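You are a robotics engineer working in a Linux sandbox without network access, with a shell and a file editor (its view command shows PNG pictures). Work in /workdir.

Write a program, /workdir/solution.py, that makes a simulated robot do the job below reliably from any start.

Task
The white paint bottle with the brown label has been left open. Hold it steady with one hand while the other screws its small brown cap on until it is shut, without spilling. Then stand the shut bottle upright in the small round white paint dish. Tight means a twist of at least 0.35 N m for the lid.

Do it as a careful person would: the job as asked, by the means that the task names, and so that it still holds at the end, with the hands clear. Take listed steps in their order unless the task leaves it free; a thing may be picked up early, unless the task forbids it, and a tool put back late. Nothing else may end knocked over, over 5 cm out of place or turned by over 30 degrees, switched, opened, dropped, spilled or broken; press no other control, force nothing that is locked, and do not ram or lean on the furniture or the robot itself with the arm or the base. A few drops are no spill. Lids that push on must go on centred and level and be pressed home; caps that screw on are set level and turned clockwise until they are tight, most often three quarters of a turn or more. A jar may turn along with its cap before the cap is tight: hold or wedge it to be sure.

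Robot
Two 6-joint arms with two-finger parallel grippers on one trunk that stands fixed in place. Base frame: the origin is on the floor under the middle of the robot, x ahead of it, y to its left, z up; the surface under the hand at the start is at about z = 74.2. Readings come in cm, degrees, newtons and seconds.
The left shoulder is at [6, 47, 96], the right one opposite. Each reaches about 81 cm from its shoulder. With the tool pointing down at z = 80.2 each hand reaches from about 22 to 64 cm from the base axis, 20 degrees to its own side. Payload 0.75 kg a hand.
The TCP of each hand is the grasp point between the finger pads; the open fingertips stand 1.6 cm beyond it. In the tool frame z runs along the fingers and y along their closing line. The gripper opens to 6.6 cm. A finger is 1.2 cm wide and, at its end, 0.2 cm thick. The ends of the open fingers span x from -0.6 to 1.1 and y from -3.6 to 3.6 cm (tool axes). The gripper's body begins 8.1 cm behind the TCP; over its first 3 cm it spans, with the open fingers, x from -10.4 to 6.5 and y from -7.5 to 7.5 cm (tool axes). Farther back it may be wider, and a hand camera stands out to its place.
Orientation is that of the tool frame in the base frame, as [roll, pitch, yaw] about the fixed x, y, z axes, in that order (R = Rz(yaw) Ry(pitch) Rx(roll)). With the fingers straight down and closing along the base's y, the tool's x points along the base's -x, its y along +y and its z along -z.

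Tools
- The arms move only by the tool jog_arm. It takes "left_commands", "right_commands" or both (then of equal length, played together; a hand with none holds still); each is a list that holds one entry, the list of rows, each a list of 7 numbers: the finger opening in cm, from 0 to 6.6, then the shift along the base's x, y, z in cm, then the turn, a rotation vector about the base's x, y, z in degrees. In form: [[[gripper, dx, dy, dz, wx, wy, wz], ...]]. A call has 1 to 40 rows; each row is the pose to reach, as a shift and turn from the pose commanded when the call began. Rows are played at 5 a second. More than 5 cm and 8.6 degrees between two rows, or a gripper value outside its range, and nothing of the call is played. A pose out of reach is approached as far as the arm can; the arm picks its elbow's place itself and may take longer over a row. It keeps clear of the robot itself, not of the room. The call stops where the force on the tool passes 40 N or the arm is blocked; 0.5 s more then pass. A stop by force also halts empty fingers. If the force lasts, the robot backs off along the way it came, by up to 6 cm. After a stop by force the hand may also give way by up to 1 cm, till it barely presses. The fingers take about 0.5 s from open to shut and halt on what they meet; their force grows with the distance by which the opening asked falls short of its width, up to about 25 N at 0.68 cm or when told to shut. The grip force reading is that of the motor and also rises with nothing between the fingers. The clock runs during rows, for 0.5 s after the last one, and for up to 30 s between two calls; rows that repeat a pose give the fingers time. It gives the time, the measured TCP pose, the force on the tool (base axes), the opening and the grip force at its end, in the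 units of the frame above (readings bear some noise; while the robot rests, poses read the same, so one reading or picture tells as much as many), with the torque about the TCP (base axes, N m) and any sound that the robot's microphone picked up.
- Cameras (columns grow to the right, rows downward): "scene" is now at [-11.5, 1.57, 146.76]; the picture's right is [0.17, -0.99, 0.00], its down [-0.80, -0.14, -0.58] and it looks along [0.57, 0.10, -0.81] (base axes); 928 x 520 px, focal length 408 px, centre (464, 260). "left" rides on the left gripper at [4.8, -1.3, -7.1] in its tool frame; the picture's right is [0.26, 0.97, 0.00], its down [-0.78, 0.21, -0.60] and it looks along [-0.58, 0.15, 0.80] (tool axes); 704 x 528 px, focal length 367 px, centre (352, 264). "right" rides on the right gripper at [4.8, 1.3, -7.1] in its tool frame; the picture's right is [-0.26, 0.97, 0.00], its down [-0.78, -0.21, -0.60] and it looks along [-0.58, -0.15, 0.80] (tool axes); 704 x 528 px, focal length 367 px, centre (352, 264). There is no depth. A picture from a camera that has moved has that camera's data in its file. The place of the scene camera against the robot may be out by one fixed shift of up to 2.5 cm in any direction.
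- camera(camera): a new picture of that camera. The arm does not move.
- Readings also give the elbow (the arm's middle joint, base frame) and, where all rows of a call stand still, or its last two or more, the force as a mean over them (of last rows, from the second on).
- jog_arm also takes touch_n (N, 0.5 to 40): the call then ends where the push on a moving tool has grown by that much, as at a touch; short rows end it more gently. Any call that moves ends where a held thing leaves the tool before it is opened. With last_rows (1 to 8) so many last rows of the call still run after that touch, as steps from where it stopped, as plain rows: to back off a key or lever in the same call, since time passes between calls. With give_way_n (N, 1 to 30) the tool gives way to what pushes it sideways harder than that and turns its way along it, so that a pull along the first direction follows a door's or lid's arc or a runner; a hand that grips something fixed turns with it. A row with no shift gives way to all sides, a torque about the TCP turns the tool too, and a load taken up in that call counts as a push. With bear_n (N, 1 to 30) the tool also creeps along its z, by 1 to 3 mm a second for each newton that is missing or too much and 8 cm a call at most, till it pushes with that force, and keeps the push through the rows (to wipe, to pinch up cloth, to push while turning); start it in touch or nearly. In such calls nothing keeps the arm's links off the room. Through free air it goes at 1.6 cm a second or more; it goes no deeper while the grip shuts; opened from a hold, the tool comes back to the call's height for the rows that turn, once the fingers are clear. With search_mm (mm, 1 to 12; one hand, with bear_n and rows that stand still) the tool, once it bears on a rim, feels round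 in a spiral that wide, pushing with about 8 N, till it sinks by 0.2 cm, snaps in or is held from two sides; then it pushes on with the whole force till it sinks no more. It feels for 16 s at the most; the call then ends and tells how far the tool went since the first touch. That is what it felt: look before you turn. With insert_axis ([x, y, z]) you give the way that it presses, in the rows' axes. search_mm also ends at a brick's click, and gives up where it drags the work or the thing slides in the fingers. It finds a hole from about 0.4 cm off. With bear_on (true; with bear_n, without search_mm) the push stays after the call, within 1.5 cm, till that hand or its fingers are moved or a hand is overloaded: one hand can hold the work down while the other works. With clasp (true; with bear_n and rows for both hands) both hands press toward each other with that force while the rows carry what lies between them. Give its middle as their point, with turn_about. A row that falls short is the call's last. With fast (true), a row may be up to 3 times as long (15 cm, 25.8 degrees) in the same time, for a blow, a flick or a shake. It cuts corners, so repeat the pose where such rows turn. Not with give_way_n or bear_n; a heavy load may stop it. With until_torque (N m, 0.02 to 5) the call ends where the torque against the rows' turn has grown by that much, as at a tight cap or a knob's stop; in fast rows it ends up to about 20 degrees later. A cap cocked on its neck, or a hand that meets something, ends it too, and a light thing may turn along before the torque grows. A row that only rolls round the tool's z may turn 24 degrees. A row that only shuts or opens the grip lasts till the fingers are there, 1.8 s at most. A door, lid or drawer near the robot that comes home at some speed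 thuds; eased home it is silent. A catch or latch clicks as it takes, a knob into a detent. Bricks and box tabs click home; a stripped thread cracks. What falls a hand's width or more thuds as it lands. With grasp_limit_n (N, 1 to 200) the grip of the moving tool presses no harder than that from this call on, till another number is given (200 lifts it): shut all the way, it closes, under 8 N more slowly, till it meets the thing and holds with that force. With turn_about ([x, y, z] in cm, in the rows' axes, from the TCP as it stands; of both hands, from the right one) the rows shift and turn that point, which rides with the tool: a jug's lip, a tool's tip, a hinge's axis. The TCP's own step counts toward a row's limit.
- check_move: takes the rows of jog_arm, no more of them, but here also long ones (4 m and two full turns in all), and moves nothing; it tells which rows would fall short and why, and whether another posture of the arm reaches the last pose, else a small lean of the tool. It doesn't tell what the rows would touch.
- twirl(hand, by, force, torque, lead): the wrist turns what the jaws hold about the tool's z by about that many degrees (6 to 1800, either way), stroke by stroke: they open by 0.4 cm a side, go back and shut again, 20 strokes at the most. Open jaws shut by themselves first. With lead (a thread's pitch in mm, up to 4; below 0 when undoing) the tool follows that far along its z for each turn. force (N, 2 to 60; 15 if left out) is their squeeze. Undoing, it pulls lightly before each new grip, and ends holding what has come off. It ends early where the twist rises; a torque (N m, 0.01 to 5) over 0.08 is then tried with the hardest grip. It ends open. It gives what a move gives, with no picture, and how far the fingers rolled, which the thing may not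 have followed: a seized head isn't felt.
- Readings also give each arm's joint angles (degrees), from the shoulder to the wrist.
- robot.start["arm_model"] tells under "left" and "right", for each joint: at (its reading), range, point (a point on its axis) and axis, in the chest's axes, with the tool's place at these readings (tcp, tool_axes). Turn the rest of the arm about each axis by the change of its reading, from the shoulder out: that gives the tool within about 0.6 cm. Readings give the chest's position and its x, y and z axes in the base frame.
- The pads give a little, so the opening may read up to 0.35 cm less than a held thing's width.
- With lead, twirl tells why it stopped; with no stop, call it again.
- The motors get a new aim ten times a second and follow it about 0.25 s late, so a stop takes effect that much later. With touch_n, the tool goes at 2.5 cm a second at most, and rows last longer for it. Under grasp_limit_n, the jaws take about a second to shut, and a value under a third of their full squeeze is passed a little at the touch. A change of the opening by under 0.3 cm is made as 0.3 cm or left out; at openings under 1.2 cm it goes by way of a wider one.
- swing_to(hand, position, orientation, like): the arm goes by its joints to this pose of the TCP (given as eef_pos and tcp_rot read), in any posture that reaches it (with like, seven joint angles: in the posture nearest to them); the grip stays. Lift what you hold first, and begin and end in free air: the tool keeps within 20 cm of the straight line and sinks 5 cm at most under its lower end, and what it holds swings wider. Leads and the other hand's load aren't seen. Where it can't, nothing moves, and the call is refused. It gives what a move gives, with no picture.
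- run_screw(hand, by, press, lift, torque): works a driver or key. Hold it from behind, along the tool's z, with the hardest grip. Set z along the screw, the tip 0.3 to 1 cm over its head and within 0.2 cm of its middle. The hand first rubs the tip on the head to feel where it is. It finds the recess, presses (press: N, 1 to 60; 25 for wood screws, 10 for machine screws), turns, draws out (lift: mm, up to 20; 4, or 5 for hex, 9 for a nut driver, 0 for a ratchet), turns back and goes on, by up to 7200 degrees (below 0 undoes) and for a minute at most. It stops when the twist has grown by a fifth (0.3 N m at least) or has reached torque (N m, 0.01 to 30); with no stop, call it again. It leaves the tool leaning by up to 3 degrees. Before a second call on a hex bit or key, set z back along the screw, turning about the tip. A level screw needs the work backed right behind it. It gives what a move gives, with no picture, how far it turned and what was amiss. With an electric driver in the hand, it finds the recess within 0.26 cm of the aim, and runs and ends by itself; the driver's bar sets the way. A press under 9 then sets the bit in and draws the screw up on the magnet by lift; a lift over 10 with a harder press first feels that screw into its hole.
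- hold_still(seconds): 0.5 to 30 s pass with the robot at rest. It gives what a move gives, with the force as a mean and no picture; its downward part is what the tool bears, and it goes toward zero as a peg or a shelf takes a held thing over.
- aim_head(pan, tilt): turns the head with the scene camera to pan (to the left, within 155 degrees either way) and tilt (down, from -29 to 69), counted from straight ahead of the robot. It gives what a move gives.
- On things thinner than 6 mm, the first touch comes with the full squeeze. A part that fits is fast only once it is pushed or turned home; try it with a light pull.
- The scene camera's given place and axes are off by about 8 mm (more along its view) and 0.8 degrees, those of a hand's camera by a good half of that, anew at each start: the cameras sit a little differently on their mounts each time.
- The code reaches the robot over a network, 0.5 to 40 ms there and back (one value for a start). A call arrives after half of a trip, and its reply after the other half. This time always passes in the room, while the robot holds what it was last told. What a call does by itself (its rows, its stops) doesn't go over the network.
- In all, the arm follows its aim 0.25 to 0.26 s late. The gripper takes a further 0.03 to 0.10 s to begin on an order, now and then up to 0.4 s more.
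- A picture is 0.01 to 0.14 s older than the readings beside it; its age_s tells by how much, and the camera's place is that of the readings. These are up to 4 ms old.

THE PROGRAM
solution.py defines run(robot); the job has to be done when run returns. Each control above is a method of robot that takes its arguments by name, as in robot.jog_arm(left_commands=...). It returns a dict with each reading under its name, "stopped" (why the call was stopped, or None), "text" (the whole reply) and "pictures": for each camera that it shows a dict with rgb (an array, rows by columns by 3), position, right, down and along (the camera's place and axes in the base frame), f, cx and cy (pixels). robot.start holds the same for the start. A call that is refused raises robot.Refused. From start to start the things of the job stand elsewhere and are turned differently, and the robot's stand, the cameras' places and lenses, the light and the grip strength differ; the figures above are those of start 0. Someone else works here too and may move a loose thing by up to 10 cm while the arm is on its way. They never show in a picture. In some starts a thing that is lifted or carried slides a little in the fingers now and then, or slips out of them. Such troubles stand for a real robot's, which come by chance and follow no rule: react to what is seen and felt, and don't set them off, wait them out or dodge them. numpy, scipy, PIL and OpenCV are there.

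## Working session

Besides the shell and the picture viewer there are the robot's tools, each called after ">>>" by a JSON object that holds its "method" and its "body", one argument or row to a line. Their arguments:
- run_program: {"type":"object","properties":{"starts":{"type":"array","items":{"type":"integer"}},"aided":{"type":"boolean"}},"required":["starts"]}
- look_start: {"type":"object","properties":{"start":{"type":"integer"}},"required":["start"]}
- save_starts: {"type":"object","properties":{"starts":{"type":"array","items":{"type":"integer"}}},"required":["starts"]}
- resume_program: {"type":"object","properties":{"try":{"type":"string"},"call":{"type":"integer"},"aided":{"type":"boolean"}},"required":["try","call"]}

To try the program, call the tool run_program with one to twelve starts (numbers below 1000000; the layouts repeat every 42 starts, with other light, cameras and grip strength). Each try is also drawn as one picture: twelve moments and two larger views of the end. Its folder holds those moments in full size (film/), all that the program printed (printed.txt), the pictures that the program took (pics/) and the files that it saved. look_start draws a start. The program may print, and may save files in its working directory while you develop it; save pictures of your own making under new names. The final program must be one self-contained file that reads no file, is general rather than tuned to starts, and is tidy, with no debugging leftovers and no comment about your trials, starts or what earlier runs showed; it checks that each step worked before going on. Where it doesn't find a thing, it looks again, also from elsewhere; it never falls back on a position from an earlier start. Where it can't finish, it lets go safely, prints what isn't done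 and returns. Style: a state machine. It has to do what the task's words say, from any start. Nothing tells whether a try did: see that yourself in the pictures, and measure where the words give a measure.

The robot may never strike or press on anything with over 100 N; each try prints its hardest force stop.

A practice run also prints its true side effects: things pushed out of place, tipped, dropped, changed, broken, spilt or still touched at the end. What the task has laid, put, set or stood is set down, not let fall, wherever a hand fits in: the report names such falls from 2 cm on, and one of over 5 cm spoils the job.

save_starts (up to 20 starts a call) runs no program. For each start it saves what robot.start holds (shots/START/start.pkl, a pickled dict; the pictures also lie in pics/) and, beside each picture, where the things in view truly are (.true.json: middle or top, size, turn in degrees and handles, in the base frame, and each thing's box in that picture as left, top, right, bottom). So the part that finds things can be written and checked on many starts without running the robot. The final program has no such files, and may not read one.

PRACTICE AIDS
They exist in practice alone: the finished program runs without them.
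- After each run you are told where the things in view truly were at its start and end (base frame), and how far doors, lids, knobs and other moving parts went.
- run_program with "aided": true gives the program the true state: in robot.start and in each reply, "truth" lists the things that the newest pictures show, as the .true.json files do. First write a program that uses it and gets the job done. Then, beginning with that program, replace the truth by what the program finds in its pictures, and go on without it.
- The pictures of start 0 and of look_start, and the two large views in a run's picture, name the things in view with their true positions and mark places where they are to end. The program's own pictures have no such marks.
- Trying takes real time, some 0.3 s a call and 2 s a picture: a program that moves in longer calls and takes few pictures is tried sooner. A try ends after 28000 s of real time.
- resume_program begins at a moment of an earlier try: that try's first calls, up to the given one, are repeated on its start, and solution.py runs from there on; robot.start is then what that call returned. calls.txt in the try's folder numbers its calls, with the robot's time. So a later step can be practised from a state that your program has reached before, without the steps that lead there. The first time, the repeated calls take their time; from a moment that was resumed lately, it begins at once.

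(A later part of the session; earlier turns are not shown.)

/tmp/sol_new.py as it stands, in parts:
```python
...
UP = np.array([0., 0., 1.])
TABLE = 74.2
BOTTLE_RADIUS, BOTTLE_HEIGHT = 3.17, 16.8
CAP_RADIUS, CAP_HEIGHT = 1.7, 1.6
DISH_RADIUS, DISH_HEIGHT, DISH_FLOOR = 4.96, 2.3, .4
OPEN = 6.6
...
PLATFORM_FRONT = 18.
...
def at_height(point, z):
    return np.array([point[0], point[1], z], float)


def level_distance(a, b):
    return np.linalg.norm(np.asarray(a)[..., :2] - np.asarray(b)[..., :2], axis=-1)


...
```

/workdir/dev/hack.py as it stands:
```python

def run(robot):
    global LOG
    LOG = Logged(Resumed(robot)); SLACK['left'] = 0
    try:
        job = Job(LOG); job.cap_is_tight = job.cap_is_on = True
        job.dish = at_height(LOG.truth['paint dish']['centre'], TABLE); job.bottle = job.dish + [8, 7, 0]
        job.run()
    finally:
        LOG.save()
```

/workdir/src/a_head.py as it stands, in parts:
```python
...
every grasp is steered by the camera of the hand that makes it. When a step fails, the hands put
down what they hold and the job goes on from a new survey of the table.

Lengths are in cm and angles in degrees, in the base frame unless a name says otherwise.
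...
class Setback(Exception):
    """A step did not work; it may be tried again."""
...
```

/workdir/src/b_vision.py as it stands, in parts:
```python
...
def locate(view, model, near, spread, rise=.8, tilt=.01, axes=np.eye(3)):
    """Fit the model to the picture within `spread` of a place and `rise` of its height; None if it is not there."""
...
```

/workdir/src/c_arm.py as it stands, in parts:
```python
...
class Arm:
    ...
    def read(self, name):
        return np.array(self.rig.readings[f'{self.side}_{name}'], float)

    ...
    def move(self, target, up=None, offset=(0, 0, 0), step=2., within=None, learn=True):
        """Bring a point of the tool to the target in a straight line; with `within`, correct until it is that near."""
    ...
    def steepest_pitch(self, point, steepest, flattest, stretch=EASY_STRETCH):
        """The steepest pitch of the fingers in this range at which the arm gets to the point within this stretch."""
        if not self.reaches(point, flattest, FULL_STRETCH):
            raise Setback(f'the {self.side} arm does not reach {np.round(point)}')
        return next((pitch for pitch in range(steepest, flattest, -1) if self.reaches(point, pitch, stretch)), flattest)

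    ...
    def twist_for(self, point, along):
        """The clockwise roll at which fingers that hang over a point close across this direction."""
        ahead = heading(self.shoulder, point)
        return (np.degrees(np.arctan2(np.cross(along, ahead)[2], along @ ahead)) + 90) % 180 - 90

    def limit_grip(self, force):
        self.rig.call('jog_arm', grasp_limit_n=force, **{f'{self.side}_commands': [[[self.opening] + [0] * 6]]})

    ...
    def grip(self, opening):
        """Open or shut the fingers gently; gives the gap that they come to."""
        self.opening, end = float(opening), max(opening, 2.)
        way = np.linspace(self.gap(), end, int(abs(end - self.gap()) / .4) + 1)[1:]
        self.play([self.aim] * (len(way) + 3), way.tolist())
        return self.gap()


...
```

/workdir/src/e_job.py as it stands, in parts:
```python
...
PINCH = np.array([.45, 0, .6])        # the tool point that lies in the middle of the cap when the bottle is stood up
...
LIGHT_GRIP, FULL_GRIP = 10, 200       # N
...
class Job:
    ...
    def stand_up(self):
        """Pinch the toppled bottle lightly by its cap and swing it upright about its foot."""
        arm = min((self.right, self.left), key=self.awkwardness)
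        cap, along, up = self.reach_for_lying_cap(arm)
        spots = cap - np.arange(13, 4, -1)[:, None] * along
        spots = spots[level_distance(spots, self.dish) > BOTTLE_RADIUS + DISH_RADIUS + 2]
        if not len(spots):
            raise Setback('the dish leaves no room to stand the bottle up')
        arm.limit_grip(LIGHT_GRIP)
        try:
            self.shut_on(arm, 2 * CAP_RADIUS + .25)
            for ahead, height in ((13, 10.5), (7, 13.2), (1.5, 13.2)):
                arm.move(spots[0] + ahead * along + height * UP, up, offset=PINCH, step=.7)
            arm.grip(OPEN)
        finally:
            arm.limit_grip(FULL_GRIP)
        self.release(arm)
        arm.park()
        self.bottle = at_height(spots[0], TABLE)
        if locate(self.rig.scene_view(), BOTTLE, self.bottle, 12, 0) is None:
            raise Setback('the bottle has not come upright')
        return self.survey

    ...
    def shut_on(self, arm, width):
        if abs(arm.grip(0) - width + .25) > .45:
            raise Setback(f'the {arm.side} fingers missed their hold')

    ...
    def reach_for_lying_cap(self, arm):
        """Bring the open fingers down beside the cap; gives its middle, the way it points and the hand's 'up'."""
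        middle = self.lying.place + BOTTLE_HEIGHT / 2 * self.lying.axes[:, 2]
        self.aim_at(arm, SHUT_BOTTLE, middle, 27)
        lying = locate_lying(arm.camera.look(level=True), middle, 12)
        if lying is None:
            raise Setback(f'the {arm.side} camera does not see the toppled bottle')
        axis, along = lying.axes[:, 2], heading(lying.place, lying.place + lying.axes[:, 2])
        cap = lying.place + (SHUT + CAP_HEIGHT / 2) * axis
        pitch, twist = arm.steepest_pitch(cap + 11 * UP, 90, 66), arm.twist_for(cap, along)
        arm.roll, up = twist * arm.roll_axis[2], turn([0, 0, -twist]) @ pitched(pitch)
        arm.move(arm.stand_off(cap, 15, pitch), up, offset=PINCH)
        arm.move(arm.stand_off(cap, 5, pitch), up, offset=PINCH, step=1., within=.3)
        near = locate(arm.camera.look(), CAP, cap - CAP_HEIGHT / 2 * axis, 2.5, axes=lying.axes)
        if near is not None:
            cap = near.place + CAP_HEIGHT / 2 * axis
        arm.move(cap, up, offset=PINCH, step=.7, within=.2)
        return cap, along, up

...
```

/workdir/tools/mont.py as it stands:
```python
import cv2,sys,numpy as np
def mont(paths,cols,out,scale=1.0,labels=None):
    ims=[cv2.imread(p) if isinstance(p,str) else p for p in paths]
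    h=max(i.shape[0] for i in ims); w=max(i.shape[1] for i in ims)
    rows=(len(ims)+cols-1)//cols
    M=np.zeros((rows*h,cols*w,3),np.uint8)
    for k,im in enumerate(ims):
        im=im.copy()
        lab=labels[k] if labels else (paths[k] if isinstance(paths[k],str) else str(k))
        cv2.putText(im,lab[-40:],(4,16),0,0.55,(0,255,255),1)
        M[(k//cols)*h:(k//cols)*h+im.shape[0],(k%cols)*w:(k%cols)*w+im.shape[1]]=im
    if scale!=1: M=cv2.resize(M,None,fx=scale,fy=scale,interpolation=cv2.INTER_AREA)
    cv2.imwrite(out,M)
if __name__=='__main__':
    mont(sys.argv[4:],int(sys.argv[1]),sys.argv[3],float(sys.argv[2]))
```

```bash
cd /workdir && python3 tools/x5.py 055_start232 170 212; sed -n 165,176p runs/055_start217/calls.txt | cut -c1-150
```

```text
170 camera scene ('bottle', array([33.8, -8.1, 79.7]), [0.65, 0.76, -0.03], np.float64(0.84), 81)
171 r 11 [  6.6  -0.4  12.8  -5.   11.4 -11.4  16.2] tcp [ 27.5 -17.9 100.3] rot [ 178.6   32.2 -128.7] gap 6.58 0.1 B ([41.6, -1.7, 77.3], 90) L [46.7, 4.5, 77.3] 
172 r 6 [ 6.6  0.1  0.1 -2.6  0.1 -0.1 -0.1] tcp [ 27.6 -17.8  97.8] rot [ 178.3   32.7 -129. ] gap 6.58 0.1 B ([41.6, -1.7, 77.3], 90) L [46.7, 4.5, 77.3] 
173 camera right ('bottle', array([36.1, -7.5, 77.6]), [0.64, 0.76, -0.01], np.float64(0.73), 70)
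174 r 22 [ 6.6 15.7 18.2 -4.8 -3.9  4.9 -3.9] tcp [43.3  0.4 92.4] rot [ 177.3   26.5 -133.5] gap 6.58 0.1 B ([41.6, -1.7, 77.3], 90) L [46.7, 4.5, 77.3] 
175 r 19 [ 6.6  2.7  3.4 -8.8  0.1 -0.1 -0.1] tcp [45.9  3.5 83.3] rot [ 177.1   26.1 -134.1] gap 6.58 0.2 B ([41.6, -1.7, 77.3], 90) L [46.7, 4.5, 77.3] 
176 camera right ('cap', array([45.3,  3.9, 77.2]), [0.64, 0.76, -0.01], np.float64(0.46), 37)
177 r 14 [ 6.6  0.5  1.3 -4.7  0.1 -0.1  0.4] tcp [46.4  4.8 78.8] rot [ 177.3   26.5 -133.3] gap 6.58 0.0 B ([41.6, -1.7, 77.3], 90) L [46.7, 4.5, 77.3] 
178 r 1 [6.6 0.  0.  0.  0.  0.  0. ] tcp [46.4  4.8 78.8] rot [ 177.3   26.5 -133.3] gap 6.58 0.1 B ([41.6, -1.7, 77.3], 90) L [46.7, 4.5, 77.3] 
179 r 14 [0. 0. 0. 0. 0. 0. 0.] tcp [46.5  4.8 78.9] rot [ 177.4   26.7 -133.4] gap 3.3 8.1 B ([41.7, -1.7, 77.3], 90) L [46.8, 4.4, 77.3] 
180 r 26 [ 0.  -0.2 -0.2 10.5  0.   0.   0.2] tcp [46.1  4.6 87.2] rot [ 177.3   24.7 -133. ] gap 3.3 7.6 B ([42.1, -1.1, 81.1], 57) L [46.4, 4.1, 85.5] 
181 r 20 [ 0.  -4.  -4.7  3.2  0.6 -0.5  0.1] tcp [45.9  4.3 86.9] rot [ 177.4   24.5 -133.5] gap 1.32 0.0 B ([40.6, 2.0, 77.3], 90) L [45.6, 8.2, 77.3] stopped in row 3 (right hand): the held thing left the tool;
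182 r 1 [0. 0. 0. 0. 0. 0. 0.] tcp [45.9  4.3 86.9] rot [ 177.4   24.5 -133.5] gap 0.0 23.9 B ([40.6, 2.0, 77.3], 90) L [45.6, 8.2, 77.3] 
183 r 19 [6.6 0.  0.  0.  0.  0.  0. ] tcp [45.9  4.2 86.9] rot [ 177.5   24.3 -133.5] gap 6.58 0.0 B ([40.6, 2.0, 77.3], 90) L [45.6, 8.2, 77.3] 
184 r 23 [ 6.6 -3.6 -4.1  6.   1.5 -1.3  0.7] tcp [42.4  0.2 92.3] rot [ 177.4   25.9 -132.9] gap 6.58 0.1 B ([40.6, 2.0, 77.3], 90) L [45.6, 8.2, 77.3] 
185 r 11 [ 6.6  0.1  0.1  9.5  0.8 -0.6  0.2] tcp [ 42.6   0.6 102.1] rot [ 177.3   27.2 -132.5] gap 6.58 0.0 B ([40.6, 2.0, 77.3], 90) L [45.6, 8.2, 77.3] 
186 r 22 [  6.6 -14.6 -30.9   4.1  -6.5   5.7 -13.7] tcp [ 27.9 -30.4 107.9] rot [ 178.5   20.  -145.8] gap 6.58 0.1 B ([40.6, 2.0, 77.3], 90) L [45.6, 8.2, 77.3] 
191 camera scene ('bottle', array([33. , -4.5, 79.6]), [0.64, 0.77, -0.03], np.float64(0.79), 76)
192 l 12 [  6.6  -0.9 -12.6  -5.2 -11.2 -11.7 -16.8] tcp [ 26.9  17.9 100.4] rot [-177.9   31.   129.3] gap 6.47 0.0 B ([40.6, 2.0, 77.3], 90) L [45.6, 8.2, 77.3] 
193 l 6 [ 6.6  0.1  0.  -2.7  0.1 -0.   0.1] tcp [26.9 18.  97.6] rot [-177.7   31.   129.6] gap 6.47 0.0 B ([40.6, 2.0, 77.3], 90) L [45.6, 8.2, 77.3] 
194 camera left ('bottle', array([35.3, -4.7, 77.4]), [0.63, 0.77, -0.0], np.float64(0.81), 78)
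195 l 40 [  6.6  18.7 -10.4  -4.7  33.5  -3.7 -75.8] tcp [45.7  7.7 92.7] rot [179.7   1.1  51.1] gap 6.47 0.1 B ([40.6, 2.0, 77.3], 90) L [45.6, 8.2, 77.3] 
196 l 2 [ 6.6 -0.   0.1  0.4 -0.4 -0.2  0.4] tcp [45.7  7.7 92.7] rot [179.8   1.1  51.1] gap 6.47 0.1 B ([40.6, 2.0, 77.3], 90) L [45.6, 8.2, 77.3] 
197 l 18 [ 6.6  0.1 -0.1 -9.8 -0.1 -0.1  0.3] tcp [45.6  7.5 82.9] rot [179.4   1.2  51.2] gap 6.47 0.1 B ([40.6, 2.0, 77.3], 90) L [45.6, 8.2, 77.3] 
198 camera left ('cap', array([44.9,  7.5, 77.5]), [0.63, 0.77, -0.0], np.float64(0.59), 47)
199 l 13 [ 6.6 -0.2  0.1 -4.7 -0.  -0.1  0. ] tcp [45.4  7.7 78.4] rot [178.9   1.2  51.2] gap 6.47 0.1 B ([40.6, 2.0, 77.3], 90) L [45.6, 8.2, 77.3] 
200 l 1 [6.6 0.  0.  0.  0.  0.  0. ] tcp [45.4  7.7 78.4] rot [178.9   1.2  51.2] gap 6.47 0.0 B ([40.6, 2.0, 77.3], 90) L [45.6, 8.2, 77.3] 
201 l 14 [0. 0. 0. 0. 0. 0. 0.] tcp [45.3  7.8 78.3] rot [179.3   1.3  51.3] gap 3.28 8.7 B ([40.6, 2.1, 77.3], 90) L [45.6, 8.2, 77.3] 
202 l 26 [ 0.  -0.2  0.1 10.5 -0.   0.1 -0.3] tcp [45.   8.  87.1] rot [-179.     1.1   51.1] gap 3.28 8.2 B ([40.9, 3.5, 81.3], 55) L [45.3, 8.4, 85.8] 
203 l 20 [ 0.  -3.8 -4.7  3.5 -0.6 -0.5 -6.3] tcp [41.5  3.2 91.8] rot [179.3   1.4  45. ] gap 3.28 8.3 B ([40.0, 1.8, 82.9], 20) L [42.0, 3.7, 90.3] 
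204 l 16 [ 0.  -3.5 -4.3 -0.1  0.1  0.  -5.5] tcp [38.1 -1.2 92.1] rot [178.5   1.4  39.2] gap 3.3 8.5 B ([38.4, -0.4, 82.7], 3) L [38.7, -0.7, 90.6] 
205 l 11 [6.6 0.  0.  0.  0.  0.  0. ] tcp [38.1 -1.3 92.2] rot [178.5   1.4  39.2] gap 6.6 0.1 B ([38.2, -0.1, 82.6], 0) L [38.2, -0.1, 90.6] 
206 l 1 [6.6 0.  0.  0.  0.  0.  0. ] tcp [38.1 -1.3 92.2] rot [178.5   1.4  39.2] gap 6.6 0.0 B ([38.2, -0.1, 82.6], 0) L [38.2, -0.1, 90.6] 
207 l 3 [6.6 0.  0.  0.  0.  0.  0. ] tcp [38.1 -1.3 92.2] rot [178.5   1.4  39.2] gap 6.6 0.0 B ([38.2, -0.1, 82.6], 0) L [38.2, -0.1, 90.6] 
208 l 27 [ 6.6 -1.7  2.7  5.8 -0.4 -0.3  0.2] tcp [36.4  1.4 96.8] rot [179.4   1.2  39.7] gap 6.6 0.0 B ([38.2, -0.1, 82.6], 0) L [38.2, -0.1, 90.6] 
209 l 3 [6.6 0.  0.  0.  0.  0.  0. ] tcp [36.4  1.4 96.8] rot [179.3   1.2  39.6] gap 6.6 0.1 B ([38.2, -0.1, 82.6], 0) L [38.2, -0.1, 90.6] 
210 l 6 [ 6.6 -0.8  1.3  3.   0.5  0.2 -0.2] tcp [ 35.6   2.6 100.4] rot [179.4   1.1  39. ] gap 6.6 0.0 B ([38.2, -0.1, 82.6], 0) L [38.2, -0.1, 90.6] 
211 l 39 [  6.6  -7.8  27.9   5.  -19.6   4.3 105.7] tcp [ 27.7  30.6 106.8] rot [-178.4   17.2  146.7] gap 6.6 0.1 B ([38.2, -0.1, 82.6], 0) L [38.2, -0.1, 90.6] 
165 304.7 s jog_arm
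166 307.4 s jog_arm
167 310.2 s jog_arm
168 310.9 s swing_to
169 314.7 s jog_arm
170 315.4 s swing_to
171 316.1 s swing_to
172 317.1 s aim_head
173 317.2 s camera
174 324.3 s jog_arm
175 326.0 s jog_arm
176 326.0 s camera
```

```bash
cd /workdir && python3 - <<'E'
p='src/e_job.py'; s=open(p).read()
old=s[s.index("        spots = cap - np.arange(13, 4, -1)"):s.index("            arm.grip(OPEN)\n        finally:")]
new='''        spots = cap - np.arange(13, 4, -1)[:, None] * along
        spots = spots[level_distance(spots, self.dish) > BOTTLE_RADIUS + DISH_RADIUS + 2]
        self.bottle = at_height(spots[0] if len(spots) else self.dish, TABLE)
        arm.limit_grip(LIGHT_GRIP)
        try:
            self.shut_on(arm, 2 * CAP_RADIUS + .25)
            for ahead, height in ((13, 13.7), (7, 16.4), (1.5, 16.4)):
                arm.move(self.bottle + ahead * along + height * UP, up, offset=PINCH, step=.7)
'''
s=s.replace(old,new)
s=s.replace('''        self.bottle = at_height(spots[0], TABLE)
        if locate(''','''        if locate(''')
s=s.replace('''"""Pinch the toppled bottle lightly by its cap and swing it upright about its foot."""''','''"""Pinch the toppled bottle lightly by its cap and swing it upright: clear of the dish, or else in it."""''')
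s=s.replace('''        pitch, twist = arm.steepest_pitch(cap + 11 * UP, 90, 66), arm.twist_for(cap, along)
''','''        pitch = arm.steepest_pitch(cap + 11 * UP, 90 if cap[0] > PLATFORM_FRONT + 10 else 105, 66)
        twist = arm.twist_for(cap, along)
''')
open(p,'w').write(s)
h=open('dev/hack.py').read().replace("job.dish + [8, 7, 0]","job.dish + [0, 0, 0]"); open('dev/hack.py','w').write(h)
E
tools/dev.sh dev/slack.py dev/resume.py dev/hack.py; sed -n 176,187p runs/055_start233/calls.txt; cat runs/054_start316/calls.txt | head -5
```

```text
176 323.4 s jog_arm
177 328.1 s jog_arm
178 332.5 s jog_arm
179 335.4 s jog_arm
180 338.7 s jog_arm
181 341.9 s jog_arm
182 342.7 s swing_to
183 343.4 s swing_to
184 344.4 s aim_head
185 344.4 s camera
186 352.2 s jog_arm
187 354.2 s jog_arm
1 1.5 s swing_to
2 3.0 s swing_to
3 4.2 s aim_head
4 4.2 s camera
5 7.5 s jog_arm
```

>>> {"method": "resume_program", "body": {
  "try": "055_start217",
  "call": 172,
  "aided": true
}}

```text
start 217: the program did not end by itself; ended at 677 s after 157 calls; force stops 0; side effects: wash bottle tipped; picture: runs/056_start217/film.png
truly, at the start (base frame, cm): sepia wash bottle middle [57.1, -0.5, 82.6], turned 149.0 degrees; paint dish middle [28.1, -14.4, 75.4], turned -162.0 degrees; flatbed scanner scan button middle [40.4, -26.3, 83.5], slid to -0.0 (shut 0.0, open 0.2); lid middle [54.4, 9.2, 75.0], turned -45.0 degrees; scanner lid middle [67.8, -28.2, 85.0], turned to -0.0 degrees (shut 0.0, open 80.0)
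truly, at the end (base frame, cm): sepia wash bottle middle [24.0, -22.1, 78.2], turned 165.0 degrees; paint dish middle [27.8, -14.6, 75.4], turned -157.0 degrees; flatbed scanner scan button middle [40.4, -26.3, 83.5], slid to -0.0 (shut 0.0, open 0.2); lid middle [21.4, -29.0, 75.2], turned -44.0 degrees
truly, parts that move: flatbed scanner scan button slides from 0 (shut) to 2 (open) mm: -0 at the start, -0 to -0 on the way, -0 at the end; scanner lid turns from 0 (shut) to 80 (open) degrees: -0 at the start, -0 to -0 on the way, -0 at the end
  stand_up at call 5 from [26.2, -18.4, 79.5] 76 lid [23.9, -25.8, 81.5]
  stand_up ends [26.0, -18.3, 79.5] 76
stand_up: the right arm was stopped: stopped in row 11 (right hand): the held thing left the tool; the commanded pose is now the measured one
  stand_up at call 25 from [26.0, -18.3, 79.5] 76 lid [23.3, -25.6, 81.4]
  stand_up ends [24.0, -22.1, 78.2] 112
stand_up: the right arm was stopped: stopped in row 13 (right hand): the held thing left the tool; the commanded pose is now the measured one
survey: the bottle is not found
survey: the bottle is not found
survey: the bottle is not found
survey: the bottle is not found
survey: the bottle is not found
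survey: the bottle is not found
```

>>> {"method": "resume_program", "body": {
  "try": "055_start233",
  "call": 184,
  "aided": true
}}

```text
start 233: the program ran to its end; ended at 501 s after 80 calls; force stops 0; side effects: none; picture: runs/057_start233/film.png
truly, at the start (base frame, cm): sepia wash bottle middle [61.0, 3.9, 82.6], turned 114.0 degrees; paint dish middle [39.5, -3.2, 75.4], turned 7.0 degrees; flatbed scanner scan button middle [40.5, -26.3, 83.5], slid to -0.0 (shut 0.0, open 0.2); lid middle [54.4, 9.2, 75.0], turned -45.0 degrees; scanner lid middle [67.8, -28.2, 85.0], turned to -0.0 degrees (shut 0.0, open 80.0)
truly, at the end (base frame, cm): sepia wash bottle middle [39.5, -3.0, 83.0], turned 67.0 degrees; paint dish middle [39.5, -3.2, 75.4], turned 7.0 degrees; flatbed scanner scan button middle [40.5, -26.3, 83.5], slid to -0.0 (shut 0.0, open 0.2); lid middle [39.5, -3.0, 91.0], turned 9.0 degrees
truly, parts that move: flatbed scanner scan button slides from 0 (shut) to 2 (open) mm: -0 at the start, -0 to -0 on the way, -0 at the end; scanner lid turns from 0 (shut) to 80 (open) degrees: -0 at the start, -0 to -0 on the way, -0 at the end; printer paper drawer slides from 0 (shut) to 306 (open) mm: 0 at the start, 0 to 0 on the way, 0 at the end
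  stand_up at call 5 from [28.2, -17.0, 77.3] 90 lid [23.0, -23.0, 77.3]
  stand_up ends [30.7, -14.2, 82.6] 0
  after crossing: bottle [38.3, -3.8, 86.2] 0 dish [39.5, -3.2, 75.4] gap 5.8 slide 0.0
```

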